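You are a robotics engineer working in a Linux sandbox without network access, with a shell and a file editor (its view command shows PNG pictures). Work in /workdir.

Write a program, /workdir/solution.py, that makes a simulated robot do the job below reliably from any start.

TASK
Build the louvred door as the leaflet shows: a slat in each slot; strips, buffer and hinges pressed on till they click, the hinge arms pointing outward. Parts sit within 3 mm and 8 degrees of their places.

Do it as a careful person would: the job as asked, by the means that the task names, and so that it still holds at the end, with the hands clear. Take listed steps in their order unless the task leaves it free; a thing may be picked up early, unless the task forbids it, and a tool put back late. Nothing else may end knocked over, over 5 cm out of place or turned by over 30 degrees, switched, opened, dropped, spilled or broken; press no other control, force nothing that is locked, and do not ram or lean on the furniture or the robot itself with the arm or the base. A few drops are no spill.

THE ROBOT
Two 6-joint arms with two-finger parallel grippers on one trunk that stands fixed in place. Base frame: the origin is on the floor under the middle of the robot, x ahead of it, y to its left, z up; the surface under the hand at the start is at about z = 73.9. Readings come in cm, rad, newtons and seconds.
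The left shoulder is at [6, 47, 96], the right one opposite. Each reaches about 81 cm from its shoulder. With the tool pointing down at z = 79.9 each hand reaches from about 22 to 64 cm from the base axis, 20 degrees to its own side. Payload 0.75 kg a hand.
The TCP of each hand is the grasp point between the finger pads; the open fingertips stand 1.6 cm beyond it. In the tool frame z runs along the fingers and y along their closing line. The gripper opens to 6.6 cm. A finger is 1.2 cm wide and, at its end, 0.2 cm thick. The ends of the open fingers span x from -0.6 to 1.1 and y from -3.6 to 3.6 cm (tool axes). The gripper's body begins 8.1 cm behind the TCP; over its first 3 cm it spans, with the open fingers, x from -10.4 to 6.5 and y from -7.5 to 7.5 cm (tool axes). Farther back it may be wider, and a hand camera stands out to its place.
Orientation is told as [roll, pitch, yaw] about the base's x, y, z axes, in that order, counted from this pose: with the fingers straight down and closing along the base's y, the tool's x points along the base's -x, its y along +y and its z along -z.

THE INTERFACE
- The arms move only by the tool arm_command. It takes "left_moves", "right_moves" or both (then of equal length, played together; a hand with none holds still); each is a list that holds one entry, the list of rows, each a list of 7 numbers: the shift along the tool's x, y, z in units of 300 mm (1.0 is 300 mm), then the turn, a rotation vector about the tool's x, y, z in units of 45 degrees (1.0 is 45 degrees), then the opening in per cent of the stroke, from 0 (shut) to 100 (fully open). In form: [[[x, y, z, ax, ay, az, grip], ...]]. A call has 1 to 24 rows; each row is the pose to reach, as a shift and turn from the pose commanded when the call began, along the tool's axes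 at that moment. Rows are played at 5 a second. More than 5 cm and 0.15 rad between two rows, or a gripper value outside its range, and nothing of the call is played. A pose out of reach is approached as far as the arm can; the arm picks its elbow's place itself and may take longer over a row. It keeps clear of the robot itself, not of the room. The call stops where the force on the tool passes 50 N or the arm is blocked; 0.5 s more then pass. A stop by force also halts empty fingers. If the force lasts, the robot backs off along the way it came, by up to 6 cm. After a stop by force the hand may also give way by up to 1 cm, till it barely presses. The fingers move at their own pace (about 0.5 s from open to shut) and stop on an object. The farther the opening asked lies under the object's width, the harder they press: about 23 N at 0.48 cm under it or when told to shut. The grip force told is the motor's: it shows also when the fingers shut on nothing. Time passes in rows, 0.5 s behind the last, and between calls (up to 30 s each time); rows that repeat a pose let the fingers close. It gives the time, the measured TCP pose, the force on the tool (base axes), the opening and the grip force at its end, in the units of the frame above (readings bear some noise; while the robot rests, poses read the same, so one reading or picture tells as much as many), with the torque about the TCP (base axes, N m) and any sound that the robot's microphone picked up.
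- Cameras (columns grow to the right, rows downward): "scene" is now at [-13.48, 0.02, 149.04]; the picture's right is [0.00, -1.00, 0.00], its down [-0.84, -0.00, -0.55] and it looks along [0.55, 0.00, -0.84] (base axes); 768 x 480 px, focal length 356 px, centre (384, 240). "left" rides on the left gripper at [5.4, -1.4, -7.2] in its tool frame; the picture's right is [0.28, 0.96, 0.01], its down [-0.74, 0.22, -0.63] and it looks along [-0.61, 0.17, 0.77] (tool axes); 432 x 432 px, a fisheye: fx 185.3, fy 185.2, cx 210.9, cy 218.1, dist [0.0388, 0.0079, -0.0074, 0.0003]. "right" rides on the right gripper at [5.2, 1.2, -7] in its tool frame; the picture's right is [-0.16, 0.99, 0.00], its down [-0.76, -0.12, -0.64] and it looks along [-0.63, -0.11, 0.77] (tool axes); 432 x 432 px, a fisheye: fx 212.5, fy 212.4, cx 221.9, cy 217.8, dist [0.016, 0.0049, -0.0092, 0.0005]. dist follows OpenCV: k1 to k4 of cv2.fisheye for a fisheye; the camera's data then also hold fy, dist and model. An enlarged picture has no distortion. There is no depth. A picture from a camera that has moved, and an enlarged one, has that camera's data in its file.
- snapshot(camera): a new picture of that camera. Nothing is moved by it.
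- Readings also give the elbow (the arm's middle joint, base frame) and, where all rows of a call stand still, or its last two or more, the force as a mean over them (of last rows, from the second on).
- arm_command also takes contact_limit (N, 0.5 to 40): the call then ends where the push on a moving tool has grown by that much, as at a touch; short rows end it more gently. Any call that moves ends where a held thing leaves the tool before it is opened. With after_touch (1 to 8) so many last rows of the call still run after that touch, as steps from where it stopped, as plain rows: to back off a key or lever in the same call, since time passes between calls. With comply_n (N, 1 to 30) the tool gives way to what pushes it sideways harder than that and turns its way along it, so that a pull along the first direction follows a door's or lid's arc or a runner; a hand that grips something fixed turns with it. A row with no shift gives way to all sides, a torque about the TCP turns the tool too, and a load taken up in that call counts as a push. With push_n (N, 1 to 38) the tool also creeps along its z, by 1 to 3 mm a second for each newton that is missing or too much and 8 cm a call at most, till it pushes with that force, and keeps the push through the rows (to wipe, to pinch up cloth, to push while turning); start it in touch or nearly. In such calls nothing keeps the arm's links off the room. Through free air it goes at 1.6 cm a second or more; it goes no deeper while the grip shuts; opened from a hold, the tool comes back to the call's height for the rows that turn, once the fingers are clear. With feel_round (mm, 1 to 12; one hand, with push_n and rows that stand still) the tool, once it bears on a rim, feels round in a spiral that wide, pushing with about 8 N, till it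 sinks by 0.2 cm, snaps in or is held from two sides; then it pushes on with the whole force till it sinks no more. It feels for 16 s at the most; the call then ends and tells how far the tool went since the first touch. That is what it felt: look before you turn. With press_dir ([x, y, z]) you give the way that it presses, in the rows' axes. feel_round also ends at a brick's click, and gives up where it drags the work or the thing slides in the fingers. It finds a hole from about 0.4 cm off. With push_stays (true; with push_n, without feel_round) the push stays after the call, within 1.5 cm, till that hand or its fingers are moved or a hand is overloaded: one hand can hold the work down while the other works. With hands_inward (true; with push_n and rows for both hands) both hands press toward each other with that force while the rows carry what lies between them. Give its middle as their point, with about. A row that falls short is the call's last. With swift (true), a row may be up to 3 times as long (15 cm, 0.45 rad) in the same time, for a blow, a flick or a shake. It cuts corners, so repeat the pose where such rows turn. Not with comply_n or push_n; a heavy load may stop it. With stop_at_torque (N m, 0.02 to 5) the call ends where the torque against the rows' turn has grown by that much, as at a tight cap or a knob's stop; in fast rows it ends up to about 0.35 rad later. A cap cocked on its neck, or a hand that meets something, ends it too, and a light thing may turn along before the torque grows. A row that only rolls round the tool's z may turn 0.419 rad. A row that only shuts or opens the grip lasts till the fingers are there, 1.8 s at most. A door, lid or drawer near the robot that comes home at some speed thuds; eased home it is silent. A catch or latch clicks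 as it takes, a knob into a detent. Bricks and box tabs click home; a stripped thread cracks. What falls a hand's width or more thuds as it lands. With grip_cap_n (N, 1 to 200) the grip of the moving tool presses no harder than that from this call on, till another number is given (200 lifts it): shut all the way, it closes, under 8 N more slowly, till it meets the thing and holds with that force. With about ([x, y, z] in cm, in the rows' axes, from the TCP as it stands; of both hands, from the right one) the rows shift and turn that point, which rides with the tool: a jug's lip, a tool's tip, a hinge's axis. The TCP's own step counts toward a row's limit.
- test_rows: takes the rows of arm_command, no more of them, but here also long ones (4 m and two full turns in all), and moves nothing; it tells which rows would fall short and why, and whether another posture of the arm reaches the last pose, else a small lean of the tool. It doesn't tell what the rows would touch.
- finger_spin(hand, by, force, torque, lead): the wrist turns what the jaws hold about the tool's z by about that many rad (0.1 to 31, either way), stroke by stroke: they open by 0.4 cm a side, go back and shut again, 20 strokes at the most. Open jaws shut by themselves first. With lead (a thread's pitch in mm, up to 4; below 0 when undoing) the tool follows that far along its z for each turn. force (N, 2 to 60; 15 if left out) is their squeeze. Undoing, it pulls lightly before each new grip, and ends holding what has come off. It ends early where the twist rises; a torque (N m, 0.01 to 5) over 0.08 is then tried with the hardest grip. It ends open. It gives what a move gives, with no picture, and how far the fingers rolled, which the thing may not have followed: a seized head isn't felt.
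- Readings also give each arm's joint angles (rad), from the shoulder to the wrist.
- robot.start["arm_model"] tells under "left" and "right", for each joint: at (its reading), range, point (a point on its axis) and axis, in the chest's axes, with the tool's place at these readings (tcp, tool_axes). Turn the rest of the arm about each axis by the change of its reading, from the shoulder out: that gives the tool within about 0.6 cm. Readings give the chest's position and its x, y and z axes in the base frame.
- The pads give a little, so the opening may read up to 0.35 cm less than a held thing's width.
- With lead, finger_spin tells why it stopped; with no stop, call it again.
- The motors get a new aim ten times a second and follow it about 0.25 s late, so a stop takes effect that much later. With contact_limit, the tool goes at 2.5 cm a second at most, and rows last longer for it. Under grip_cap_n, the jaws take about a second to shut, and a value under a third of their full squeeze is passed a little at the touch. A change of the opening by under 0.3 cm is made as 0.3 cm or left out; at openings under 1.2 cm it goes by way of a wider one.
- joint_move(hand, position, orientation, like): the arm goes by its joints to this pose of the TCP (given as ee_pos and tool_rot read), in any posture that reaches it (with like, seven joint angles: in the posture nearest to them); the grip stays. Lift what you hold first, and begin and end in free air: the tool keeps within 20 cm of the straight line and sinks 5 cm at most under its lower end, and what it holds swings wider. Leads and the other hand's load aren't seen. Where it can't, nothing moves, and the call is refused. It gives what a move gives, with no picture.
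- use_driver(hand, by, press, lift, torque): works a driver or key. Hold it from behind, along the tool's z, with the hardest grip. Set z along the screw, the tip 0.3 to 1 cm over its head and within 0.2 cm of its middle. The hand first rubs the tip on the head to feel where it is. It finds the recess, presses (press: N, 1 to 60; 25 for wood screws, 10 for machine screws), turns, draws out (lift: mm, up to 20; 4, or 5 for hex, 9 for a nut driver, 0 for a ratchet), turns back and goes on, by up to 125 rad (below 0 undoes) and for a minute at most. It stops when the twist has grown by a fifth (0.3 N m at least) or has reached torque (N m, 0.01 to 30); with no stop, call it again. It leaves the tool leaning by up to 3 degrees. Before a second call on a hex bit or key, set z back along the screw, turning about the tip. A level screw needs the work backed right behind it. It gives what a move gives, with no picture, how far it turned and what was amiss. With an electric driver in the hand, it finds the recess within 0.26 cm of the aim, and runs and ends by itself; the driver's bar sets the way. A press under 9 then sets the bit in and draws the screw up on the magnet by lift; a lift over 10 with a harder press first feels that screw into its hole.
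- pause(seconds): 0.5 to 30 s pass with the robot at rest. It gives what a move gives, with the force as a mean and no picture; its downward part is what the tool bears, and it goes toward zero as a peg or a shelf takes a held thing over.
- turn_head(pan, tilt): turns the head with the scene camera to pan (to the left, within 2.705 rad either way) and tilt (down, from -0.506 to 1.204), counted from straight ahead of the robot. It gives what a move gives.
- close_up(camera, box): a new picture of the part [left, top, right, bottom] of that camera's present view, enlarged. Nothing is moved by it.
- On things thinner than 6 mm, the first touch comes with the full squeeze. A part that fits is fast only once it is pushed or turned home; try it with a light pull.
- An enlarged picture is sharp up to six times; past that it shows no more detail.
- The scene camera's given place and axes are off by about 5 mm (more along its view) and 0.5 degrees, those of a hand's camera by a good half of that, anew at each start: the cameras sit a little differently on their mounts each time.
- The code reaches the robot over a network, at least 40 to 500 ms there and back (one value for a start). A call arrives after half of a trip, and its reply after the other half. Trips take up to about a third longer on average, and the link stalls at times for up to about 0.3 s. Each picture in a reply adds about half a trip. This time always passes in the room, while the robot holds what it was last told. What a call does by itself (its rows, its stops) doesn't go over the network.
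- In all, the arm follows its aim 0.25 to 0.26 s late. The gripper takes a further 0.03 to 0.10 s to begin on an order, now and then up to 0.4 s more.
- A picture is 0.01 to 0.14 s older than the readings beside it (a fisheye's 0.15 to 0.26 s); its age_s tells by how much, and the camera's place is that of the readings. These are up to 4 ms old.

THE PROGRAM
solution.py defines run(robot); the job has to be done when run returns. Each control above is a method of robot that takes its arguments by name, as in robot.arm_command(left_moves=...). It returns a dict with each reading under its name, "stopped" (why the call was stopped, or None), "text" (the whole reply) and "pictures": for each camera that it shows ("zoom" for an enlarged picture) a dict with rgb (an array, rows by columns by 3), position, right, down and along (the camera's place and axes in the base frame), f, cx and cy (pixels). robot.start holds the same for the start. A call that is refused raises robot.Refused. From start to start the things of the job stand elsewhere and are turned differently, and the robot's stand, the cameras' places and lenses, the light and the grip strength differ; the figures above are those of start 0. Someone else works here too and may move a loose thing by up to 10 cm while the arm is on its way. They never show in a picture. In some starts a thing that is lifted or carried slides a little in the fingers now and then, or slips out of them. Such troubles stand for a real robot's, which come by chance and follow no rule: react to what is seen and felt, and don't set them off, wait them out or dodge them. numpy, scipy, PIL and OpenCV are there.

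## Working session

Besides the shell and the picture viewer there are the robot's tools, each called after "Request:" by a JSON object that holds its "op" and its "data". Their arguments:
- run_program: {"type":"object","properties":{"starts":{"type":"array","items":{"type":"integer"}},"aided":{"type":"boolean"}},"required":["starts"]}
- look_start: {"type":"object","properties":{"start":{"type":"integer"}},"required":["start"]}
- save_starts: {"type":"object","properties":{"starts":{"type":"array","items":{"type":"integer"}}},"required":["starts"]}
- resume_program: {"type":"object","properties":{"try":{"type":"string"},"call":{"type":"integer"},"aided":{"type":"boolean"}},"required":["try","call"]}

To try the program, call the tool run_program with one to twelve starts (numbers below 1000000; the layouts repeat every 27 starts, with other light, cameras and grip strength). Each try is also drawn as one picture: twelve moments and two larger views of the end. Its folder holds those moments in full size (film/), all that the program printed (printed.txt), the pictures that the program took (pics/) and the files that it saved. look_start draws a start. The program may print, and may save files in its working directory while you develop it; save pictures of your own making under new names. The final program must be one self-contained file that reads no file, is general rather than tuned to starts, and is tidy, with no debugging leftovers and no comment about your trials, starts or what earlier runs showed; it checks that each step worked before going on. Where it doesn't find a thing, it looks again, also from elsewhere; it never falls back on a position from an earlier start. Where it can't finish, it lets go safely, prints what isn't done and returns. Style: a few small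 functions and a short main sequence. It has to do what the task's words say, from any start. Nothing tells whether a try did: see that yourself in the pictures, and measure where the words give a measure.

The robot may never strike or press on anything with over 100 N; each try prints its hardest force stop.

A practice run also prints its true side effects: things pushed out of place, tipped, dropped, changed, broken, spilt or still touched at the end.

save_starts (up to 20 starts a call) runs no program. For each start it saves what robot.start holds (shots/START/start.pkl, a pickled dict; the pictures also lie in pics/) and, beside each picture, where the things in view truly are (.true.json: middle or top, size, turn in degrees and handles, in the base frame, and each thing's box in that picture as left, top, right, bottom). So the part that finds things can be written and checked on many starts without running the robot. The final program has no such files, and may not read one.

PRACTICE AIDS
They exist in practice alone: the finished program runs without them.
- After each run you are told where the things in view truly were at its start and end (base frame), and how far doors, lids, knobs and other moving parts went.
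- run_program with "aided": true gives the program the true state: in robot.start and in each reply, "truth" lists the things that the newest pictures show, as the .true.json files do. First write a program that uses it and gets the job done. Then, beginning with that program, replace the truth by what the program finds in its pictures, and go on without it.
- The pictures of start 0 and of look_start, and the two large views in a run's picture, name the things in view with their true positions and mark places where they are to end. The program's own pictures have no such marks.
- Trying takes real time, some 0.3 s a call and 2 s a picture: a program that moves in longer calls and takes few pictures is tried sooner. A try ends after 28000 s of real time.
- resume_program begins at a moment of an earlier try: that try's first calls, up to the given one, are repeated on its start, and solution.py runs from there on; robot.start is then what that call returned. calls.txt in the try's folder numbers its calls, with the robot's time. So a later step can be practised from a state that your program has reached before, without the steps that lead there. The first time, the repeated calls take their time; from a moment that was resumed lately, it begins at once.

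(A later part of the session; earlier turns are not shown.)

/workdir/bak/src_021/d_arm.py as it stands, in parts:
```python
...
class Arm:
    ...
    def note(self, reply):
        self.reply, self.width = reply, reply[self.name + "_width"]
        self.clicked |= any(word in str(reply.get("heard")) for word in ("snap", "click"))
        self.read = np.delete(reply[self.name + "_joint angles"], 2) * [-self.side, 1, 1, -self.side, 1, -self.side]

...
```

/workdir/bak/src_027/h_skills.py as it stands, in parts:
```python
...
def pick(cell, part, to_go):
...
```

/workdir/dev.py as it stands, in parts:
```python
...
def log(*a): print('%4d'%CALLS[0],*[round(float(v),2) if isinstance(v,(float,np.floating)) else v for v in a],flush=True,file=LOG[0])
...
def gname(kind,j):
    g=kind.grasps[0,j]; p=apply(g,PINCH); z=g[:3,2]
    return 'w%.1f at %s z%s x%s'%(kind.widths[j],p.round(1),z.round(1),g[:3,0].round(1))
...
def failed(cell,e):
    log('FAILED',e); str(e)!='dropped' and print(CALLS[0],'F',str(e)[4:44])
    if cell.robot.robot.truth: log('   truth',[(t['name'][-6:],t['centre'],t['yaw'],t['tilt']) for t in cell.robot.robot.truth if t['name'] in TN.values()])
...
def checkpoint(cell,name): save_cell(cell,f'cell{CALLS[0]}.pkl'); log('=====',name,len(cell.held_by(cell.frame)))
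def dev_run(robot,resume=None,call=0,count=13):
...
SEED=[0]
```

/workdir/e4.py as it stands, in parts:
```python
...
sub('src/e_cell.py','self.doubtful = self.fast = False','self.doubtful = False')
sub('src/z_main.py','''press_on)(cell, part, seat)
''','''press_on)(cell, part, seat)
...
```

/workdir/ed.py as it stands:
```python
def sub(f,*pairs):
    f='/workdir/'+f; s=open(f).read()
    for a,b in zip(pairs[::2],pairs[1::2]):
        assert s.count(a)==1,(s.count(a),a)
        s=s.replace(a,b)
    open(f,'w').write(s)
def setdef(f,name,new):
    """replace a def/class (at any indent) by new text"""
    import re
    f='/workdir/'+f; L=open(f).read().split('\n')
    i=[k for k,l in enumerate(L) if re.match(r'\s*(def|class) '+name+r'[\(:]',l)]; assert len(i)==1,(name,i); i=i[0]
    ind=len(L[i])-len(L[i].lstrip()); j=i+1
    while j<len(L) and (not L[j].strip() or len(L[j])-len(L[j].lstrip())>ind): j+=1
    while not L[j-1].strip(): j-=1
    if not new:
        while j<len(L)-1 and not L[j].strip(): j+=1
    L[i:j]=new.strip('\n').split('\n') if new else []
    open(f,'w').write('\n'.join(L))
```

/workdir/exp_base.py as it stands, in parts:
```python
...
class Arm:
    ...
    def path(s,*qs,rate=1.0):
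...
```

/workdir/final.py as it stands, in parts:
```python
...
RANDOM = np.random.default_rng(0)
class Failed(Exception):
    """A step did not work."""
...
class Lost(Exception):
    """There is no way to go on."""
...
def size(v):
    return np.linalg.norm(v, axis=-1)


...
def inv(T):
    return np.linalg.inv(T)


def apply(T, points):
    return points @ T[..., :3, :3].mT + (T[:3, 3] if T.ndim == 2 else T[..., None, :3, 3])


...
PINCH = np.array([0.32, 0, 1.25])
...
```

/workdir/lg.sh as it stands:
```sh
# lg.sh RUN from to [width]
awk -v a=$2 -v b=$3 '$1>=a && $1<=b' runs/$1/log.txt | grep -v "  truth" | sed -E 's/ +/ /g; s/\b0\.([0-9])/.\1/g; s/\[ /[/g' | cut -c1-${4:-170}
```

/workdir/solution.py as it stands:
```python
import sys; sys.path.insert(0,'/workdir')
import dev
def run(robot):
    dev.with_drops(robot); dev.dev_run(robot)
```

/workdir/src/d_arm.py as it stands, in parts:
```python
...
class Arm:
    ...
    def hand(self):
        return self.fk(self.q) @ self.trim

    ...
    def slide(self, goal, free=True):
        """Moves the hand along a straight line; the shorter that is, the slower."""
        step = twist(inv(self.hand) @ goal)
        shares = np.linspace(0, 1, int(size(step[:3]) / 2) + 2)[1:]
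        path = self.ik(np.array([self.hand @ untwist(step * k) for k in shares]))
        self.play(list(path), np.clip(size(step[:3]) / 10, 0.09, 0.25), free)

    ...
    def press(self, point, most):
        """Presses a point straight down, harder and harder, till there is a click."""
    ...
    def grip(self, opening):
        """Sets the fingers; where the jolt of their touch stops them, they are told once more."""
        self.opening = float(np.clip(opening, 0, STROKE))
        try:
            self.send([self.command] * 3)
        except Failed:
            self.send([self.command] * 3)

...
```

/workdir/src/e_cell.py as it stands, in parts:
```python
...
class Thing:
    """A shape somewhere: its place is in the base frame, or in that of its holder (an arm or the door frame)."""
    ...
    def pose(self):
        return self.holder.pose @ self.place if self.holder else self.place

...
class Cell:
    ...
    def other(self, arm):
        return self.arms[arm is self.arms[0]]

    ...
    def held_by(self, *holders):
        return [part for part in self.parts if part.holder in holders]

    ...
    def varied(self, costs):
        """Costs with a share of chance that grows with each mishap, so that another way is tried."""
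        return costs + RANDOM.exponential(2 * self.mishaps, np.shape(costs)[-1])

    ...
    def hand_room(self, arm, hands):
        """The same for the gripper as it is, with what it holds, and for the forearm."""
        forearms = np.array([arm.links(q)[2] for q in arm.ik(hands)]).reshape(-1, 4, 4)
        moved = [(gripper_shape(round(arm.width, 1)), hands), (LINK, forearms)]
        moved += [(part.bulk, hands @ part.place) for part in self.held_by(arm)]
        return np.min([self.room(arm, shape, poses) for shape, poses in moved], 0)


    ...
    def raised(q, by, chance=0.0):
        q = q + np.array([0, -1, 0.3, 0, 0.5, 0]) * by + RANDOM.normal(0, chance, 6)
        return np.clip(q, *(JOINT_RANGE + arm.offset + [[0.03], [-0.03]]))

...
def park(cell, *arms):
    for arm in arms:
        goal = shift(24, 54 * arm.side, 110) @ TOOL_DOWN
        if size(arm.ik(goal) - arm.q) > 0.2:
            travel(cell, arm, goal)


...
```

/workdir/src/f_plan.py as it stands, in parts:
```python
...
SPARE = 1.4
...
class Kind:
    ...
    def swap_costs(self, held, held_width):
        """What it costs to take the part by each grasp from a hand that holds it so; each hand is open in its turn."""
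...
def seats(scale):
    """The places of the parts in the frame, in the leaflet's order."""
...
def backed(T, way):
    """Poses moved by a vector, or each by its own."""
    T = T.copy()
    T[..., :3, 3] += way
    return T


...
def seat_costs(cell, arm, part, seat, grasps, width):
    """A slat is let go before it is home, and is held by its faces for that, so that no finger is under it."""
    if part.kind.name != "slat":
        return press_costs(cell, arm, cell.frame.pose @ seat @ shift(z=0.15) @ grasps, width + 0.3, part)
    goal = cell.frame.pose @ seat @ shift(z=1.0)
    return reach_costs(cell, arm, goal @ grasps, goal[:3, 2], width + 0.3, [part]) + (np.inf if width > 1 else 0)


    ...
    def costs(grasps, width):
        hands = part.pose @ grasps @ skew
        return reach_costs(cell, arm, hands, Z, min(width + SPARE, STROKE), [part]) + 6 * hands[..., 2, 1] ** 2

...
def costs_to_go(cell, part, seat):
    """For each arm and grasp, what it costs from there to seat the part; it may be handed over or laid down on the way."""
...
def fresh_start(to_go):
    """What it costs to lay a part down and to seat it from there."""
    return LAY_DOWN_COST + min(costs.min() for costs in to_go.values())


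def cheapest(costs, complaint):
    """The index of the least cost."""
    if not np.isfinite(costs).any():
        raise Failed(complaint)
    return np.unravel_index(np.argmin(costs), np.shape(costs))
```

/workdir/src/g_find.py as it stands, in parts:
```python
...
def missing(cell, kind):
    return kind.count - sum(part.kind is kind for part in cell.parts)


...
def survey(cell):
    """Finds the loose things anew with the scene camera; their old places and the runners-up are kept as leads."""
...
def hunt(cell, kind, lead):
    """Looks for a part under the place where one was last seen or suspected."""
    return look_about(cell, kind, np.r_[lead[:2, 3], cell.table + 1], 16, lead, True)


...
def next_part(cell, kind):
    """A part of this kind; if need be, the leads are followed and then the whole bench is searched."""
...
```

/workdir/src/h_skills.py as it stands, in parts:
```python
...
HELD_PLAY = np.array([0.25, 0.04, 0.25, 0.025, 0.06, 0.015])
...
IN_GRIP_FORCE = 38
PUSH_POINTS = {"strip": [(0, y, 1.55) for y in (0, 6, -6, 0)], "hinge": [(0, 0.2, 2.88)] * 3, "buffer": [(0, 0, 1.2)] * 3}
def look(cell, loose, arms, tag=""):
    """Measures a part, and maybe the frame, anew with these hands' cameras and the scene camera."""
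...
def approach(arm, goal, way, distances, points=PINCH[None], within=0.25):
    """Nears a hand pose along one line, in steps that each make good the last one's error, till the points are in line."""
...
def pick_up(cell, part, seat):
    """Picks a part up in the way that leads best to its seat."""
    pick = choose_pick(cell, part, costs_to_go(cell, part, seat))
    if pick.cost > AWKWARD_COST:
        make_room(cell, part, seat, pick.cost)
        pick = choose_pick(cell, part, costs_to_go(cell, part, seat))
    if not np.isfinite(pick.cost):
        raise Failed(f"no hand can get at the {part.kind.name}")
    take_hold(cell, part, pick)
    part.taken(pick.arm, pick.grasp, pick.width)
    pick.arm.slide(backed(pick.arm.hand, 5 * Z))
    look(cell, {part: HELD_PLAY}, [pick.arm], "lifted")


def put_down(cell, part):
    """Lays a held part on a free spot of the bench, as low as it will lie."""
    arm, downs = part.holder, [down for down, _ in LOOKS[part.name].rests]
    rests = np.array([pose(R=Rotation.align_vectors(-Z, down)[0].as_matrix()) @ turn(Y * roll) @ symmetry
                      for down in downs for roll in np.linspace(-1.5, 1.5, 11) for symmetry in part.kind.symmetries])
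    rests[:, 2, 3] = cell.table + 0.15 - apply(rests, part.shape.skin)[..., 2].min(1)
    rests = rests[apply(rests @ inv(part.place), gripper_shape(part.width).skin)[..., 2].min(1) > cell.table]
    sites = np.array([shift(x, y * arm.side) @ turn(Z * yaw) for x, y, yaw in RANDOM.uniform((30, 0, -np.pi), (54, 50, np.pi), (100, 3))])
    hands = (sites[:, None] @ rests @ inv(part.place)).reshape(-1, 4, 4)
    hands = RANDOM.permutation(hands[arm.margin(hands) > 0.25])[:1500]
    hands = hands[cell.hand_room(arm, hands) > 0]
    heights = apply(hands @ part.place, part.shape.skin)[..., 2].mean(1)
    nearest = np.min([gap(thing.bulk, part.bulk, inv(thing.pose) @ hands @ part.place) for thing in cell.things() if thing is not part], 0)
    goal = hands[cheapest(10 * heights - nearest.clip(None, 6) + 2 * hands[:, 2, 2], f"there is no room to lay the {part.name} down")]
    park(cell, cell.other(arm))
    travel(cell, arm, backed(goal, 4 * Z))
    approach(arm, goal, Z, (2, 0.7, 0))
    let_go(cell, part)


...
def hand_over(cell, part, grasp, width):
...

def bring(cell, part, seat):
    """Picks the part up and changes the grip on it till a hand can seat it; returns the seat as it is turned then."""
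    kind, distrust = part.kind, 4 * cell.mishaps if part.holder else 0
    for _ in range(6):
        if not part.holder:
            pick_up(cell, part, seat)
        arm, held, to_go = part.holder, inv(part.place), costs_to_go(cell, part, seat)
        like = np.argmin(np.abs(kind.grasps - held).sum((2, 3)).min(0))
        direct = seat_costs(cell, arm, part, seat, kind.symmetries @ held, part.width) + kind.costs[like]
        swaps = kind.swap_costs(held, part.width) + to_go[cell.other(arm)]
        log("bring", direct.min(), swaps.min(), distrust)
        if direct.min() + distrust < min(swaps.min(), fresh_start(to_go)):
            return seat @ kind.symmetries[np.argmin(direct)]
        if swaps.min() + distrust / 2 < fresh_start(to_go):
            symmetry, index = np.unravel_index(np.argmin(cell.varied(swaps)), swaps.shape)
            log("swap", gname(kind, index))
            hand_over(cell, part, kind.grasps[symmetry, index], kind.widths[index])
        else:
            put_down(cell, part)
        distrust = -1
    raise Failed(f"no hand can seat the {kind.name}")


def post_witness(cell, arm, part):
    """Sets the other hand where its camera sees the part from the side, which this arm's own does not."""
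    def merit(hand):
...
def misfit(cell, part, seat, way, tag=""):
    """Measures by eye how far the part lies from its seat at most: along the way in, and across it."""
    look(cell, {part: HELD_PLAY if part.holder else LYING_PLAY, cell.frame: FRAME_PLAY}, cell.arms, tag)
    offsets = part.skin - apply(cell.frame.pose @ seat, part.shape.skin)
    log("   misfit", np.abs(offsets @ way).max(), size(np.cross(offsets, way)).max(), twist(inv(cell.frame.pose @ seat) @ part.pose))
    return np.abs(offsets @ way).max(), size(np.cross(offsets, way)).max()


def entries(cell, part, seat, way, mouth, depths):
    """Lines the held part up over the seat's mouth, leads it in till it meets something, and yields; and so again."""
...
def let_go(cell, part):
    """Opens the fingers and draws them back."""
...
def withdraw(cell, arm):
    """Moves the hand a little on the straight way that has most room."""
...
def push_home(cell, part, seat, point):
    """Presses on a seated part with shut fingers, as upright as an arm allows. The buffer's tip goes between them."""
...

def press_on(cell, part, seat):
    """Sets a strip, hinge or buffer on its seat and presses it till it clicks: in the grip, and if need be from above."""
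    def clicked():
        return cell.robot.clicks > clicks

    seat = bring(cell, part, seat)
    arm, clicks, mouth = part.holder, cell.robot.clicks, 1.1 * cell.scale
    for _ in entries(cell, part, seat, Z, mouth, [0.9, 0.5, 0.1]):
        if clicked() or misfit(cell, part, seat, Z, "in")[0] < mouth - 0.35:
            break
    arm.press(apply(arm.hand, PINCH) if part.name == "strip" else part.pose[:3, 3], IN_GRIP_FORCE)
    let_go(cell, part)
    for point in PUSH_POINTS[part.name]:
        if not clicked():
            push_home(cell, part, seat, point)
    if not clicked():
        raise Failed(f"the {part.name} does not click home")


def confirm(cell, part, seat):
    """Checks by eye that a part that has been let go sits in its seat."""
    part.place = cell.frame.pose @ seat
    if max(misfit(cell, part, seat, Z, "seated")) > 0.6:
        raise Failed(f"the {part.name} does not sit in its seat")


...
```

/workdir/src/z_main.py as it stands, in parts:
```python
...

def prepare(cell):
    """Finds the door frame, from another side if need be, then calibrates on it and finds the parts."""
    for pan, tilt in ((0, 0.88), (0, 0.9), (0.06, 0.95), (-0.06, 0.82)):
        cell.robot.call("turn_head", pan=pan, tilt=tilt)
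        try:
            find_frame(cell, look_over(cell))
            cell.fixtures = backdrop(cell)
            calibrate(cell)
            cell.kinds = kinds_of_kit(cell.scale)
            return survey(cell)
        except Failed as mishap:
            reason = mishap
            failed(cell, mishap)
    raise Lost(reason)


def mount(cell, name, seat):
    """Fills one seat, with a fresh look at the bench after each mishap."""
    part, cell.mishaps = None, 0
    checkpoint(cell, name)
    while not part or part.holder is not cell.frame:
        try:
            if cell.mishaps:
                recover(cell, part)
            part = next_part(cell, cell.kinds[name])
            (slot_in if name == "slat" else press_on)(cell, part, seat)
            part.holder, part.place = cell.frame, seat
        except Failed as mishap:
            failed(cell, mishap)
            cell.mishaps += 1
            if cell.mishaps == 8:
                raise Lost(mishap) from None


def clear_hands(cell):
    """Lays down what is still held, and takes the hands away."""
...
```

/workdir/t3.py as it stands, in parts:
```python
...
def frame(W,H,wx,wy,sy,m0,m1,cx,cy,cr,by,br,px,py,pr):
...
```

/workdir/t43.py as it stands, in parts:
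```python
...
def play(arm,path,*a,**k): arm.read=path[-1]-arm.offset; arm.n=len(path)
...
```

```bash
cd /workdir && for f in runs/02[789]_start*/log.txt runs/03*_start*/log.txt; do grep -B1 "FAILED the [a-z ]* is not where" $f | grep " look " | awk -v f=$(basename $(dirname $f)) '{print f,$0}' | cut -c1-150; done; grep -n "DROP\|FAILED" runs/031_start38/log.txt | tail -12 | cut -c1-120
```

```text
027_start10  236 look taken [0.8] 92/117 26/44 112/123 w62 like 0.2 [-0.05  0.03 -0.05  0.03  0.    0.01]
027_start12  300 look hover [0.69, 0.49] 63/88 5/9 w50 | 197/280 185/217 w67 like 0.15 [-0.1   0.01 -0.13  0.01 -0.04  0.  ] [-0.02  0.    0.01 -0.   
027_start12  994 look meet [0.6, 0.6] 137/192 39/65 142/269 w53 like 0.19 [ 0.02  0.   -0.08  0.   -0.    0.  ]
027_start13   81 look meet [0.82] 30/44 79/110 120/126 w68 like 0.19 [ 0.21 -0.05  0.2  -0.01  0.   -0.01]
027_start14  145 look hover [0.39, 0.41] 71/130 25/103 w29 | 61/84 310/340 w72 like 0.79 [ 0.15 -0.    0.14  0.   -0.   -0.01] [ 0.01  0.    0.01 -0. 
027_start14  165 look hover [0.52, 0.52] 75/130 47/105 w19 | 55/89 306/334 w62 like 0.79 [ 0.11  0.01 -0.11 -0.   -0.   -0.  ] [ 0.01  0.   -0.   -0. 
027_start14  183 look meet [0.45, 0.42] 57/128 40/74 43/115 w29 like 0.36 [-0.03  0.07 -0.45  0.01  0.01  0.  ]
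027_start14  202 look meet [0.39, 0.43] 55/126 40/102 51/117 w20 like 0.68 [-0.06  0.08 -0.07 -0.01  0.    0.  ]
027_start14  222 look meet [0.25, 0.26] 8/78 34/106 22/65 w18 like 0.0 [-0.17 -0.02 -0.13  0.02 -0.   -0.01]
027_start14  243 look meet [0.29, 0.36] 12/84 48/95 28/69 w20 like 0.0 [-0.1  -0.01  0.3   0.01  0.06 -0.01]
027_start14  265 look meet [0.27, 0.29] 14/77 19/85 38/87 w25 like 0.0 [-0.31 -0.    0.13  0.02  0.01 -0.  ]
027_start15  842 look hover [0.7] 50/75 36/46 w68 | 205/239 153/205 w74 like 0.2 [ 0.03 -0.   -0.04 -0.01 -0.01  0.  ] [-0.06  0.04  0.   -0.    0.   
027_start15  857 look hover [0.72] 52/75 36/46 w70 | 214/248 186/236 w78 like 0.17 [-0.   -0.   -0.   -0.01  0.    0.  ] [-0.03 -0.01  0.03 -0.    0. 
027_start15  872 look hover [0.71] 50/73 36/47 w67 | 216/257 186/234 w79 like 0.18 [ 0.01 -0.    0.02 -0.    0.01  0.  ] [-0.02 -0.01  0.02 -0.    0. 
027_start16  275 look meet [0.91] 43/56 87/94 119/123 w76 like 0.11 [-0.05  0.01 -0.07  0.    0.   -0.  ]
027_start16  295 look meet [0.89] 47/57 96/114 120/124 w81 like 0.03 [-0.32  0.   -0.14  0.   -0.04 -0.  ]
027_start16  398 look meet [0.84] 49/64 97/119 113/123 w75 like 0.15 [-0.02  0.01 -0.08  0.02 -0.01 -0.01]
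027_start16  431 look taken [0.83] 91/106 26/40 107/124 w66 like 0.13 [-0.01  0.02 -0.01 -0.   -0.   -0.  ]
027_start17  143 look meet [0.85] 41/57 75/88 115/124 w72 like 0.14 [-0.12  0.01 -0.12  0.    0.   -0.  ]
027_start17  164 look meet [0.87] 41/57 93/107 118/124 w73 like 0.17 [ 0.01  0.   -0.    0.   -0.    0.  ]
027_start17  264 look meet [0.86] 43/58 76/90 115/123 w74 like 0.15 [-0.06  0.01 -0.08 -0.01 -0.   -0.  ]
027_start17  515 look hover [0.95] 73/75 72/75 w89 | 230/268 357/372 w85 like 0.13 [-0.1   0.   -0.01  0.01 -0.    0.  ] [ 0. -0. -0. -0.  0.  0.]
027_start18  504 look meet [0.85] 33/41 94/118 115/124 w78 like 0.14 [-0.29  0.   -0.23  0.01 -0.07 -0.  ]
028_start28  875 look seated [0.18] 42/163 0/39 29/183 w14 | 87/141 0/0 53/56 w62 like 0.46 [ 0.71  0.04 -0.12 -0.    0.   -0.01] [ 0.03  0.13  0.06 -
028_start29  529 look pick [0.32] 33/110 29/81 w32 like 0.49 [ 0.09 -0.02 -0.09  0.   -0.    0.  ]
028_start29  665 look pick [0.54] 50/121 80/119 w32 like 0.03 [-0.09 -0.    0.02 -0.   -0.01  0.  ]
028_start29  725 look pick [0.61] 84/128 22/44 w31 like 0.09 [-0.41 -0.15  0.41  0.   -0.01 -0.01]
028_start29  839 look pick [0.42] 24/104 57/88 w23 like 0.33 [ 0.04 -0.03 -0.08  0.01 -0.01 -0.01]
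028_start29  899 look pick [0.32] 44/108 21/95 w25 like 0.29 [-0.35  0.15 -0.21  0.   -0.01  0.08]
028_start37  961 look lifted [0.33, 0.33] 15/61 16/35 w32 like 0.19 [ 0.03  0.02  0.02 -0.01 -0.    0.  ]
028_start37  982 look meet [0.24, 0.24] 20/57 18/61 8/70 w18 like 0.0 [-0.02  0.01  0.13 -0.01 -0.   -0.  ]
028_start37 1005 look meet [0.21, 0.44] 18/27 23/61 31/76 w42 like 0.5 [ 0.03  0.07 -0.31  0.   -0.01 -0.01]
028_start37 1028 look pick [0.43] 35/87 39/87 w44 like 0.34 [0.   0.08 0.09 0.   0.   0.02]
028_start44 1134 look hover [0.5, 0.41] 40/77 30/62 24/48 w51 | 245/283 125/148 98/106 w81 like 0.48 [-0.1  -0.04  0.03 -0.    0.02  0.  ] [-0.01 -0. 
031_start30 1113 look pick [0.45] 79/169 25/61 w45 like 0.47 [-0.11  0.17 -0.16  0.01  0.02  0.  ]
031_start32   63 look pick [0.16] 92/400 68/608 w12 like 0.11 [-0.   -0.01  0.05  0.01  0.    0.  ]
031_start38  731 look pick [0.52] 125/183 92/231 w18 like 0.41 [-0.14  1.07 -0.02 -0.    0.    0.01]
031_start38 1217 look pick [0.41] 20/46 0/0 w46 like 0.36 [-0.01  0.24 -0.04  0.   -0.    0.01]
031_start38 1254 look lifted [0.35, 0.44] 33/73 0/0 w48 like 0.51 [-0.14 -0.01  0.1  -0.    0.01  0.  ]
354: 821 FAILED dropped
440:1020 DROP hinge [ 59.012 -24.858  81.692]
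441:1022 FAILED dropped
502:1165 DROP buffer [32.267 -5.228 94.714]
504:1167 FAILED dropped
534:1217 FAILED the buffer is not where it should be
556:1254 FAILED the buffer is not where it should be
559:1264 FAILED the door frame is not to be seen
562:1272 FAILED the door frame is not to be seen
565:1280 FAILED the door frame is not to be seen
568:1288 FAILED the door frame is not to be seen
571:1296 FAILED the door frame is not to be seen
```

```bash
cd /workdir && grep -H " find slat" runs/02[789]_start*/log.txt runs/03*_start*/log.txt | grep '\*' | sed 's/runs.//; s/.log.txt//' | cut -c1-130; sh lg.sh 031_start27 925 956 200
```

```text
028_start29: 523 find slat 1 ['*53', '38', '23'] [ 46.2 -12.1  79.5]
028_start29: 660 find slat 1 ['*63', '40', '8'] [41.4 -7.6 80.7]
028_start29: 718 find slat 1 ['*52', '50', '48'] [ 44.2 -13.8  78.8]
028_start29: 832 find slat 1 ['*52', '38', '36'] [ 44.6 -13.7  80.1]
028_start29: 893 find slat 1 ['*50', '43', '4'] [ 46.5 -13.4  81.1]
028_start29:1036 find slat 1 ['*73', '40', '18'] [38.9 32.  77.8]
031_start27: 331 find slat 1 ['*80', '35', '30'] [45.4 -3.1 76.1]
031_start27: 361 find slat 1 ['*83'] [45.4 -3.2 76.1]
031_start27: 361 find slat 1 ['*84', '83', '44', '43'] [45.3 -3.2 76.1]
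031_start27: 512 find slat 1 ['*74', '71', '71'] [46.5  4.2 74.5]
031_start30: 318 find slat 1 ['*76', '76', '75'] [33.1 -0.3 77. ]
031_start30: 869 find slat 1 ['*55', '55', '55'] [47.1 -1.1 78.2]
031_start31: 491 find slat 1 ['*50', '4'] [26.8 39.8 76.1]
031_start31: 491 find slat 1 ['*77', '73', '73', '73'] [26.8 39.6 77.1]
031_start32: 487 find slat 1 ['*88', '87', '86'] [49.2 48.4 75.9]
031_start34: 693 find slat 1 ['*55', '55', '51'] [39.7  9.  78.3]
031_start38: 161 find slat 1 ['*55', '41', '36'] [41.2 44.8 75.4]
031_start38: 508 find slat 3 ['*87', '42', '40', '29', '26', '16'] [38.9 23.  73.5]
031_start38: 644 find slat 1 ['*77', '76', '76', '76'] [38.8 22.9 73.6]
 925 look lifted [.78] 64/83 234/298 w73 like .85 [-.01 .08 -.12 .05 -0. -0. ]
 925 bring 2.04 5.79 0
 927 witness 131 3.77
 931 err 2.84 [.089 -.117 .115 -0. .001 .002] 1.55
 936 look hover [.71] 193/291 56/86 221/284 w66 | 200/270 109/125 291/387 w74 like .42 [.18 -.04 .06 .01 0. -.01] [-0. .01 .01 -0. -0. 0. ]
 936 misfit 2.72 .34 [-.174 .27 2.651 .004 -.012 .002]
 938 err 1.84 [.099 .007 .02 .005 .004 -0. ] 1.56
 943 look hover [.7] 181/290 59/86 214/274 w62 | 200/268 98/110 273/315 w74 like .6 [-.02 -.01 .04 .02 -0. -0. ] [.01 -.01 .01 -0. -0. -0. ]
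 943 misfit 1.82 .06 [.045 .019 1.8 .001 .007 -0. ]
 945 TEXT ['heard: snap'] ['heard']
 947 err 1.39 [-.218 -.079 -.275 .003 -.01 .001] 1.56
 948 rel .9 [-.166 -.126 1.735 -.008 .004 -.003] [-4. -7.6 16.9]
 948 press 7.6 18.96 False [0. 0. 0.]
 949 press 15.96 29.5 False [-.054 .031 -.008]
 950 press 22.8 41.55 False [-.048 .028 -.03 ]
 951 TEXT ['stopped in row 3 (right hand): the force on the tool passed its limit at 51 N (the readings are from after the stop); the commanded pose is now the measured one'] []
 953 ===== strip 9
```

```bash
cd /workdir && sh lg.sh 031_start27 830 925 170 | tail -32; sh lg.sh 031_start27 953 1000 170 | tail -22; python -c "
import cv2
im=cv2.imread('runs/031_start27/f0943_hover.jpg'); cv2.imwrite('v.png',cv2.resize(im,None,fx=.5,fy=.5,interpolation=cv2.INTER_AREA))"
```

```text
 839 look seated [.97] 74/76 68/70 56/57 w70 | 394/461 150/175 208/224 w85 like .63 [-.01 -.05 -.05 .01 -0. -0. ] [-.01 -0. 0. 0. -0. -0. ]
 839 misfit .09 .07 [-.069 .004 .02 .002 .011 .002]
 839 ===== strip 8
 850 find strip 1 ['*71', '69', '69', '54'] [39.6 -25.6 74.1]
 850 pick right w1.5 at [0. 0. 1.1] z[0. 0. -1.] x[-0. -1. -0.] 1.55 0 [0. 0. 0.]
 855 look pick [.78] 177/226 161/205 w77 like .71 [-0. -0. .04 0. -0. 0. ]
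 859 err 0 [-.016 .116 -.152 -.003 -.004 -.004] 1.89
 860 closed 1.37 1.5
 864 look lifted [.82] 70/98 154/172 w71 like .62 [-.01 .05 .06 .01 0. .01]
 864 bring .87 8.4 0
 865 witness 47 3.81
 869 err 2.84 [.278 -.14 .213 -.002 .005 .002] .98
 874 look hover [.72] 201/308 75/96 142/174 w65 | 438/544 105/122 289/311 w80 like .54 [-0. .04 0. .03 0. 0. ] [-0. -.01 .01 0. 0. 0. ]
 874 misfit 2.74 .35 [-.135 .269 2.626 .006 .026 -.005]
 875 DROP strip [37.158 -1.212 80.027]
 877 FAILED dropped
 884 NOW [([37.1, -1.0, 78.4], 80.0, 0), ([60.8, -25.3, 74.7], -90.0, 0)]
 890 frame [.28, .32, .42, .81] 1.03
 890 find racked slat 0 ['10', '8']
 890 find strip 4 ['*80', '55', '51', '43', '39', '38', '38'] [60.9 -25.4 74. ]
 890 find hinge 4 ['*77', '*69', '67', '55', '36', '33', '31'] [34.4 -43.8 75.7] [51. -41.8 75.7]
 890 find buffer 3 ['*80', '41', '40', '28', '25', '22'] [40.3 -42.8 74.8]
 890 find holder 1 ['*79', '58', '58', '56'] [42.5 -34.8 74.8]
 899 find strip 1 ['21', '20', '20', '19']
 899 find strip 1 ['52', '51', '50']
 910 find strip 1 ['*83', '83', '82', '82'] [60.8 -25.3 74.2]
 910 pick right w1.5 at [0. -5.2 1.1] z[0. .3 -1. ] x[-0. -1. -.3] 5.77 0 [0. 0. 0.]
 916 look pick [.83] 178/231 280/316 w76 like .67 [.02 0. -.03 0. 0. 0. ]
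 920 err 0 [-.056 .09 .174 -.008 .003 -.002] 1.08
 921 closed 1.34 1.5
 925 look lifted [.78] 64/83 234/298 w73 like .85 [-.01 .08 -.12 .05 -0. -0. ]
 925 bring 2.04 5.79 0
 953 ===== strip 9
 963 frame [.27, .27, .65, .79] 1.03
 963 find racked slat 0 ['10']
 963 find strip 3 ['*61', '46', '44', '43', '42', '41'] [77.6 -34.4 75.6]
 963 find hinge 4 ['*79', '*70', '68', '55', '41', '32', '30'] [34.7 -44.1 75.1] [51. -41.8 75.7]
 963 find buffer 3 ['*80', '74', '38', '31', '28', '22'] [40.3 -42.8 74.8]
 963 find holder 1 ['*80', '58', '56', '54'] [42.5 -34.8 74.8]
 971 find strip 1 ['40', '33', '29', '29']
 980 find strip 1 ['41', '23', '23', '22']
 980 find strip 1 ['38', '24', '23']
 988 find strip 1 ['0']
 988 find strip 1 ['26', '25', '21']
 998 find strip 1 ['15']
 998 find strip 1 ['*63', '63', '60'] [41.1 -1.3 78.9]
 998 pick left w1.5 at [0. -8.3 1.1] z[0. 0. 1.] x[-0. 1. 0.] 9.19 0 [0. 0. 0.]
```

View /workdir/v.png

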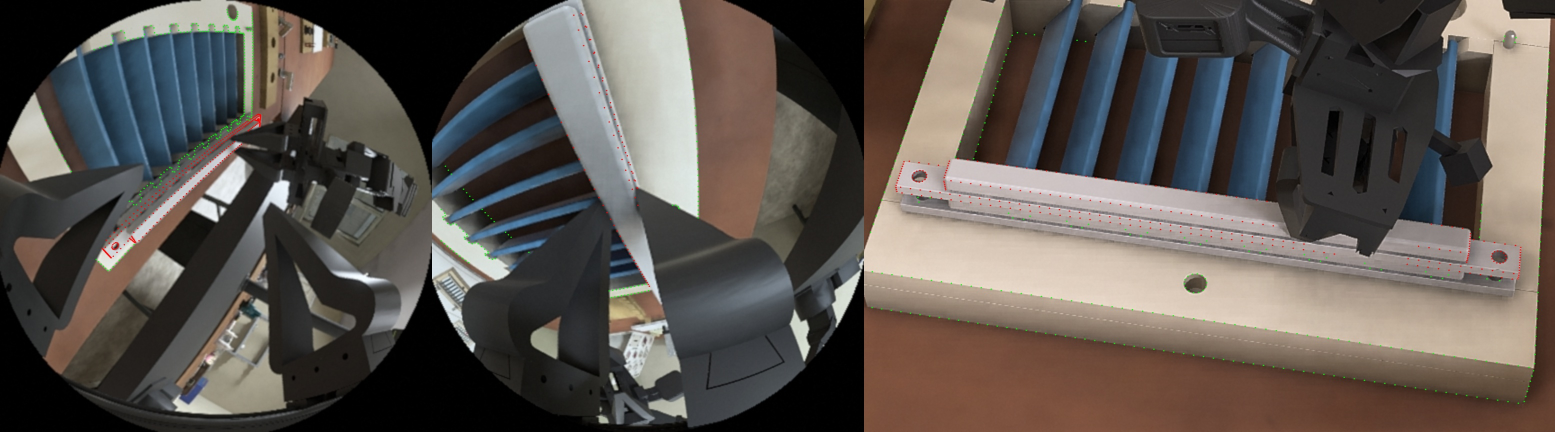

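```bash
cd /workdir && grep -n "def travel" -A24 src/e_cell.py | tail -12; grep -n "clicks" src/*.py dev.py | cut -c1-150; grep -n "LAY_DOWN" src/*.py
```

```text
158-    start, end = arm.q, arm.ik(goal)
159-    ways = [[end]] + [[raised(start, a), raised(end, b), end] for a, b in ((0, 0.15), (0.15, 0), (0.15, 0.15), (0.3, 0.3))]
160-    for attempt in range(250):
161-        out, home = (raised(q, RANDOM.uniform(0, 0.2), 0.15 * (RANDOM.uniform(10, 50) < min(attempt, 30))) for q in (start, end))
162-        ways.append([out, raised((start + end) / 2, 0.3, 0.3), home, end])
163-    tried = []
164-    for path in ways:
165-        tried.append(lack(path))
166-        if min(tried) <= max(0, len(tried) - 25) / 150:
167-            log("   way", len(tried), min(tried)) if len(tried) > 25 else None
168-            return arm.play(ways[np.argmin(tried)])
169-    raise Failed(f"the {arm.name} arm has no free way")
src/d_arm.py:14:    """Calls the robot's controls, and counts the clicks that are heard meanwhile."""
src/d_arm.py:17:        self.robot, self.start, self.clicks = robot, robot.start, 0
src/d_arm.py:24:        self.clicks += any(word in str(reply.get("heard")) for word in ("snap", "click"))
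src/d_arm.py:139:        rest, clicks, first, strain = self.command, self.robot.clicks, self.hand[:3, 3], self.strain(self.q, point)
src/d_arm.py:144:                    log("   press", force, felt, self.robot.clicks > clicks, self.hand[:3, 3] - first)
src/d_arm.py:145:                    if self.robot.clicks > clicks or felt > 45 or size(self.hand[:3, 3] - first) > 1.2:
src/h_skills.py:320:    """Sets a strip, hinge or buffer on its seat and presses it till it clicks: in the grip, and if need be from above."""
src/h_skills.py:322:        return cell.robot.clicks > clicks
src/h_skills.py:325:    arm, clicks, mouth = part.holder, cell.robot.clicks, 1.1 * cell.scale
dev.py:42:Controls.__getstate__=lambda c:dict(clicks=c.clicks)
src/f_plan.py:5:LAY_DOWN_COST = 15.0
src/f_plan.py:156:    return LAY_DOWN_COST + min(costs.min() for costs in to_go.values())
```

```bash
cd /workdir && cat runs/02[2789]_start*/log.txt runs/03*_start*/log.txt | grep -o "heard: [^']*" | sort | uniq -c; cat > e10.py <<'E'
from ed import *
sub('src/e_cell.py','''    for attempt in range(250):
        out, home = (raised(q, RANDOM.uniform(0, 0.2), 0.15 * (RANDOM.uniform(10, 50) < min(attempt, 30))) for q in (start, end))
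''','''    for _ in range(250):
        out, home = (raised(q, RANDOM.uniform(0, 0.2), RANDOM.choice([0, 0.15])) for q in (start, end))
''')
sub('src/d_arm.py','and counts the clicks that are heard meanwhile','and notes when a click is heard',
 'self.robot, self.start, self.clicks = robot, robot.start, 0','self.robot, self.start, self.clicked = robot, robot.start, False',
 'self.clicks += any(','self.clicked |= any(',
 'rest, clicks, first, strain = self.command, self.robot.clicks, self.hand','rest, first, strain = self.command, self.hand',
 'felt, self.robot.clicks > clicks,','felt, self.robot.clicked,',
 'if self.robot.clicks > clicks or','if self.robot.clicked or')
sub('dev.py','dict(clicks=c.clicks)','dict(clicked=False)')
sub('src/f_plan.py','LAY_DOWN_COST = 15.0','LAY_DOWN_COST = 28.0')
sub('src/h_skills.py','''    pick.arm.slide(backed(pick.arm.hand, 5 * Z))
    look(cell, {part: HELD_PLAY}, [pick.arm], "lifted")
''','''    lying = pick.arm.hand
    pick.arm.slide(backed(lying, 5 * Z))
    try:
        look(cell, {part: HELD_PLAY}, [pick.arm], "lifted")
    except Failed:
        approach(pick.arm, lying, Z, (2, 0.7, 0.1))
        let_go(cell, part)
        raise
''','''    goal = hands[cheapest(10 * heights - nearest.clip(None, 6) + 2 * hands[:, 2, 2], f"there is no room to lay the {part.name} down")]
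''','''    costs = 10 * heights - nearest.clip(None, 6) + 2 * hands[:, 2, 2] + 0.03 * np.abs(hands[:, 1, 3])
    goal = hands[cheapest(costs, f"there is no room to lay the {part.name} down")]
''')
setdef('src/h_skills.py','bring','''
def bring(cell, part, seat):
    """Picks the part up and changes the grip on it till a hand can seat it; returns the seat as it is turned then."""
    kind, distrust = part.kind, 4 * cell.mishaps if part.holder else 0
    if part.holder and starting_over(cell):
        put_down(cell, part)
    for _ in range(6):
        if not part.holder:
            pick_up(cell, part, seat)
        arm, held, to_go = part.holder, inv(part.place), costs_to_go(cell, part, seat)
        like = np.argmin(np.abs(kind.grasps - held).sum((2, 3)).min(0))
        direct = seat_costs(cell, arm, part, seat, kind.symmetries @ held, part.width) + kind.costs[like]
        swaps = kind.swap_costs(held, part.width) + to_go[cell.other(arm)]
        log("bring", direct.min(), swaps.min(), distrust)
        if min(direct.min(), swaps.min()) >= fresh_start(to_go):
            put_down(cell, part)
        elif direct.min() + distrust < swaps.min():
            return seat @ kind.symmetries[np.argmin(direct)]
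        else:
            symmetry, index = np.unravel_index(np.argmin(cell.varied(swaps)), swaps.shape)
            log("swap", gname(kind, index))
            hand_over(cell, part, kind.grasps[symmetry, index], kind.widths[index])
        distrust = -1
    raise Failed(f"no hand can seat the {kind.name}")
''')
sub('src/h_skills.py','def bring(cell','''def starting_over(cell):
    """After every third mishap with a part, it is picked up afresh."""
    return cell.mishaps % 3 == 0


def bring(cell''')
setdef('src/h_skills.py','press_on','''
def press_on(cell, part, seat):
    """Sets a strip, hinge or buffer on its seat and presses it in the grip."""
    seat = bring(cell, part, seat)
    arm, mouth = part.holder, 1.1 * cell.scale
    for _ in entries(cell, part, seat, Z, mouth, [0.9, 0.5, 0.1]):
        if cell.robot.clicked or misfit(cell, part, seat, Z, "in")[0] < mouth - 0.35:
            break
    arm.press(apply(arm.hand, PINCH) if part.name == "strip" else part.pose[:3, 3], IN_GRIP_FORCE)
    let_go(cell, part)


def click_home(cell, part, seat):
    """Presses a seated part from above till it has clicked."""
    for point in PUSH_POINTS[part.name]:
        if not cell.robot.clicked:
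            push_home(cell, part, seat, point)
    if not cell.robot.clicked:
        raise Failed(f"the {part.name} does not click home")
''')
setdef('src/h_skills.py','retreat','''
def has_landed(cell, part, seat):
    """Whether a part that has left the fingers sits in its seat, as both hands' cameras see it."""
    if size((part.pose - cell.frame.pose @ seat)[:3, 3]) > 8 or starting_over(cell):
        return False
    seated = Thing(part.name, part.shape, cell.frame.pose @ seat)
    with contextlib.suppress(Failed):
        for arm in cell.arms:
            post_witness(cell, arm, seated)
        confirm(cell, seated, seat)
        part.place = seated.place
        return True
    return False


def retreat(cell):
    """Gets both hands clear and parks them, the empty one first if it has a free way."""
    for arm in sorted(cell.arms, key=lambda arm: len(cell.held_by(arm))):
        if arm.opening == 0 and not cell.held_by(arm):
            arm.grip(arm.width + SPARE)
        with contextlib.suppress(Failed):
            if cell.hand_room(arm, arm.hand[None]) < 3:
                withdraw(cell, arm)
            park(cell, arm)
    park(cell, *cell.arms)
''')
setdef('src/h_skills.py','recover','''
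def recover(cell, part, seat):
    """After a mishap: gets the hands clear, looks the bench over anew, and tells whether the part is in its seat."""
    if part and part.holder:
        part.holder.grip(0)
        if part.holder.width < 0.15:
            part.place, part.holder = part.pose, None
            cell.parts.remove(part)
            cell.leads.append(part)
    retreat(cell)
    survey(cell)
    if not part or part.holder:
        return False
    if has_landed(cell, part, seat):
        cell.parts.append(part)
        return True
    if missing(cell, part.kind):
        hunt(cell, part.kind, part.pose)
    return False
''')
setdef('src/z_main.py','mount','''
def mount(cell, name, seat):
    """Fills one seat, with a fresh look at the bench after each mishap."""
    part, cell.robot.clicked = None, False
    checkpoint(cell, name)
    for cell.mishaps in range(ATTEMPTS):
        try:
            if not (cell.mishaps and recover(cell, part, seat)):
                part = next_part(cell, cell.kinds[name])
                (slot_in if name == "slat" else press_on)(cell, part, seat)
            if name != "slat":
                click_home(cell, part, seat)
            part.holder, part.place = cell.frame, seat
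            return
        except Failed as mishap:
            reason = mishap
            failed(cell, mishap)
    raise Lost(reason)
''')
sub('src/z_main.py','def prepare(cell):','ATTEMPTS = 9\n\n\ndef prepare(cell):')
E
python e10.py && python build.py
```

```text
      2 heard: pop
    147 heard: snap
      4 heard: thud
      1 heard: thud, thud
1868 lines
undefined set() unused {'run'}
```

```bash
cd /workdir && grep -H -B6 -A3 "heard: pop" runs/02[2789]_start*/log.txt runs/03*_start*/log.txt | grep -v "  truth" | cut -c1-170; python - <<'E'
from ed import *
sub('src/z_main.py','''    for cell.mishaps in range(ATTEMPTS):
''','''    for attempt in range(ATTEMPTS):
        cell.mishaps = attempt
''')
open('dev.py','a').write('''
def with_near_drops(robot):
    """tries has_landed on empty seats, and opens the fingers near some seats"""
    rng=np.random.default_rng(int(abs(sum(robot.start['left_ee_pos'])*1e4))+SEED[0]); play=Arm.play; cells=[]; cp=checkpoint
    plan={i:int(rng.integers(0,5)) for i in [rng.integers(0,4),rng.integers(4,8),rng.integers(8,10),rng.integers(10,12),12]}
    def check(cell,name):
        cells[:]=[cell]; cp(cell,name); i=len(cell.held_by(cell.frame)); seat=seats(cell.scale)[i][1]
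        if i in (0,4,7,8,9,10,12):
            cell.mishaps=1; r=has_landed(cell,Thing(name,cell.kinds[name].shape,cell.frame.pose@seat),seat); log('EMPTY',name,r); r and print('FALSE LANDED',name); park(cell,*cell.arms)
    def dropping(arm,path,pace=1.0,free=True):
        cell=cells and cells[0]; held=cell and cell.held_by(arm); i=cell and len(cell.held_by(cell.frame))
        if held and i in plan and size((held[0].pose-cell.frame.pose@seats(cell.scale)[i][1])[:3,3])<7.5:
            plan[i]-=1
            if plan[i]<0:
                del plan[i]; log('DROP',held[0].name,held[0].pose[:3,3]); print(CALLS[0],'DROP',held[0].name)
                arm.grip(min(arm.width+1.,STROKE)); arm.grip(0); cell.robot.robot.pending=held[0].name; raise Failed('dropped')
        play(arm,path,pace,free)
    Arm.play=dropping; globals()['checkpoint']=check
''')
E
cat > sol_near.py <<'E'
import sys; sys.path.insert(0,'/workdir')
import dev
def run(robot):
    dev.with_near_drops(robot); dev.dev_run(robot)
E
cp sol_near.py solution.py
```

```text
runs/028_start36/log.txt-1111    rel 0.1 [-0.037  0.098  0.183  0.004 -0.001  0.002] [-1.2 -0.8  3.4]
runs/028_start36/log.txt-1116 look in [0.64] 33/46 38/63 0/0 w62 | 147/215 106/118 52/54 w68 like 0.45 [ 0.    0.02  0.03 -0.01  0.01  0.  ] [ 0.05  0.06  0.01 -0.   -0. 
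runs/028_start36/log.txt-1116    misfit 0.16 0.12 [-0.092  0.024  0.144  0.016  0.011  0.013]
runs/028_start36/log.txt-1116    press 7.6 4.59 False [0. 0. 0.]
runs/028_start36/log.txt-1117    TEXT ['heard: snap'] ['heard']
runs/028_start36/log.txt-1117    press 15.96 12.78 True [-0.033 -0.01  -0.156]
runs/028_start36/log.txt:1118    TEXT ['heard: pop'] ['heard']
runs/028_start36/log.txt-1119    TEXT ['heard: snap'] ['heard']
--
runs/028_start41/log.txt- 864    press 7.6 6.17 False [0. 0. 0.]
runs/028_start41/log.txt- 865    press 15.96 12.87 False [-0.02   0.059 -0.227]
runs/028_start41/log.txt- 866    press 22.8 22.71 False [-0.02   0.059 -0.227]
runs/028_start41/log.txt- 867    press 27.74 27.81 False [-0.021  0.07  -0.363]
runs/028_start41/log.txt- 868    TEXT ['heard: snap'] ['heard']
runs/028_start41/log.txt- 868    press 31.54 31.85 True [ 0.002  0.098 -0.478]
runs/028_start41/log.txt: 869    TEXT ['heard: pop'] ['heard']
```

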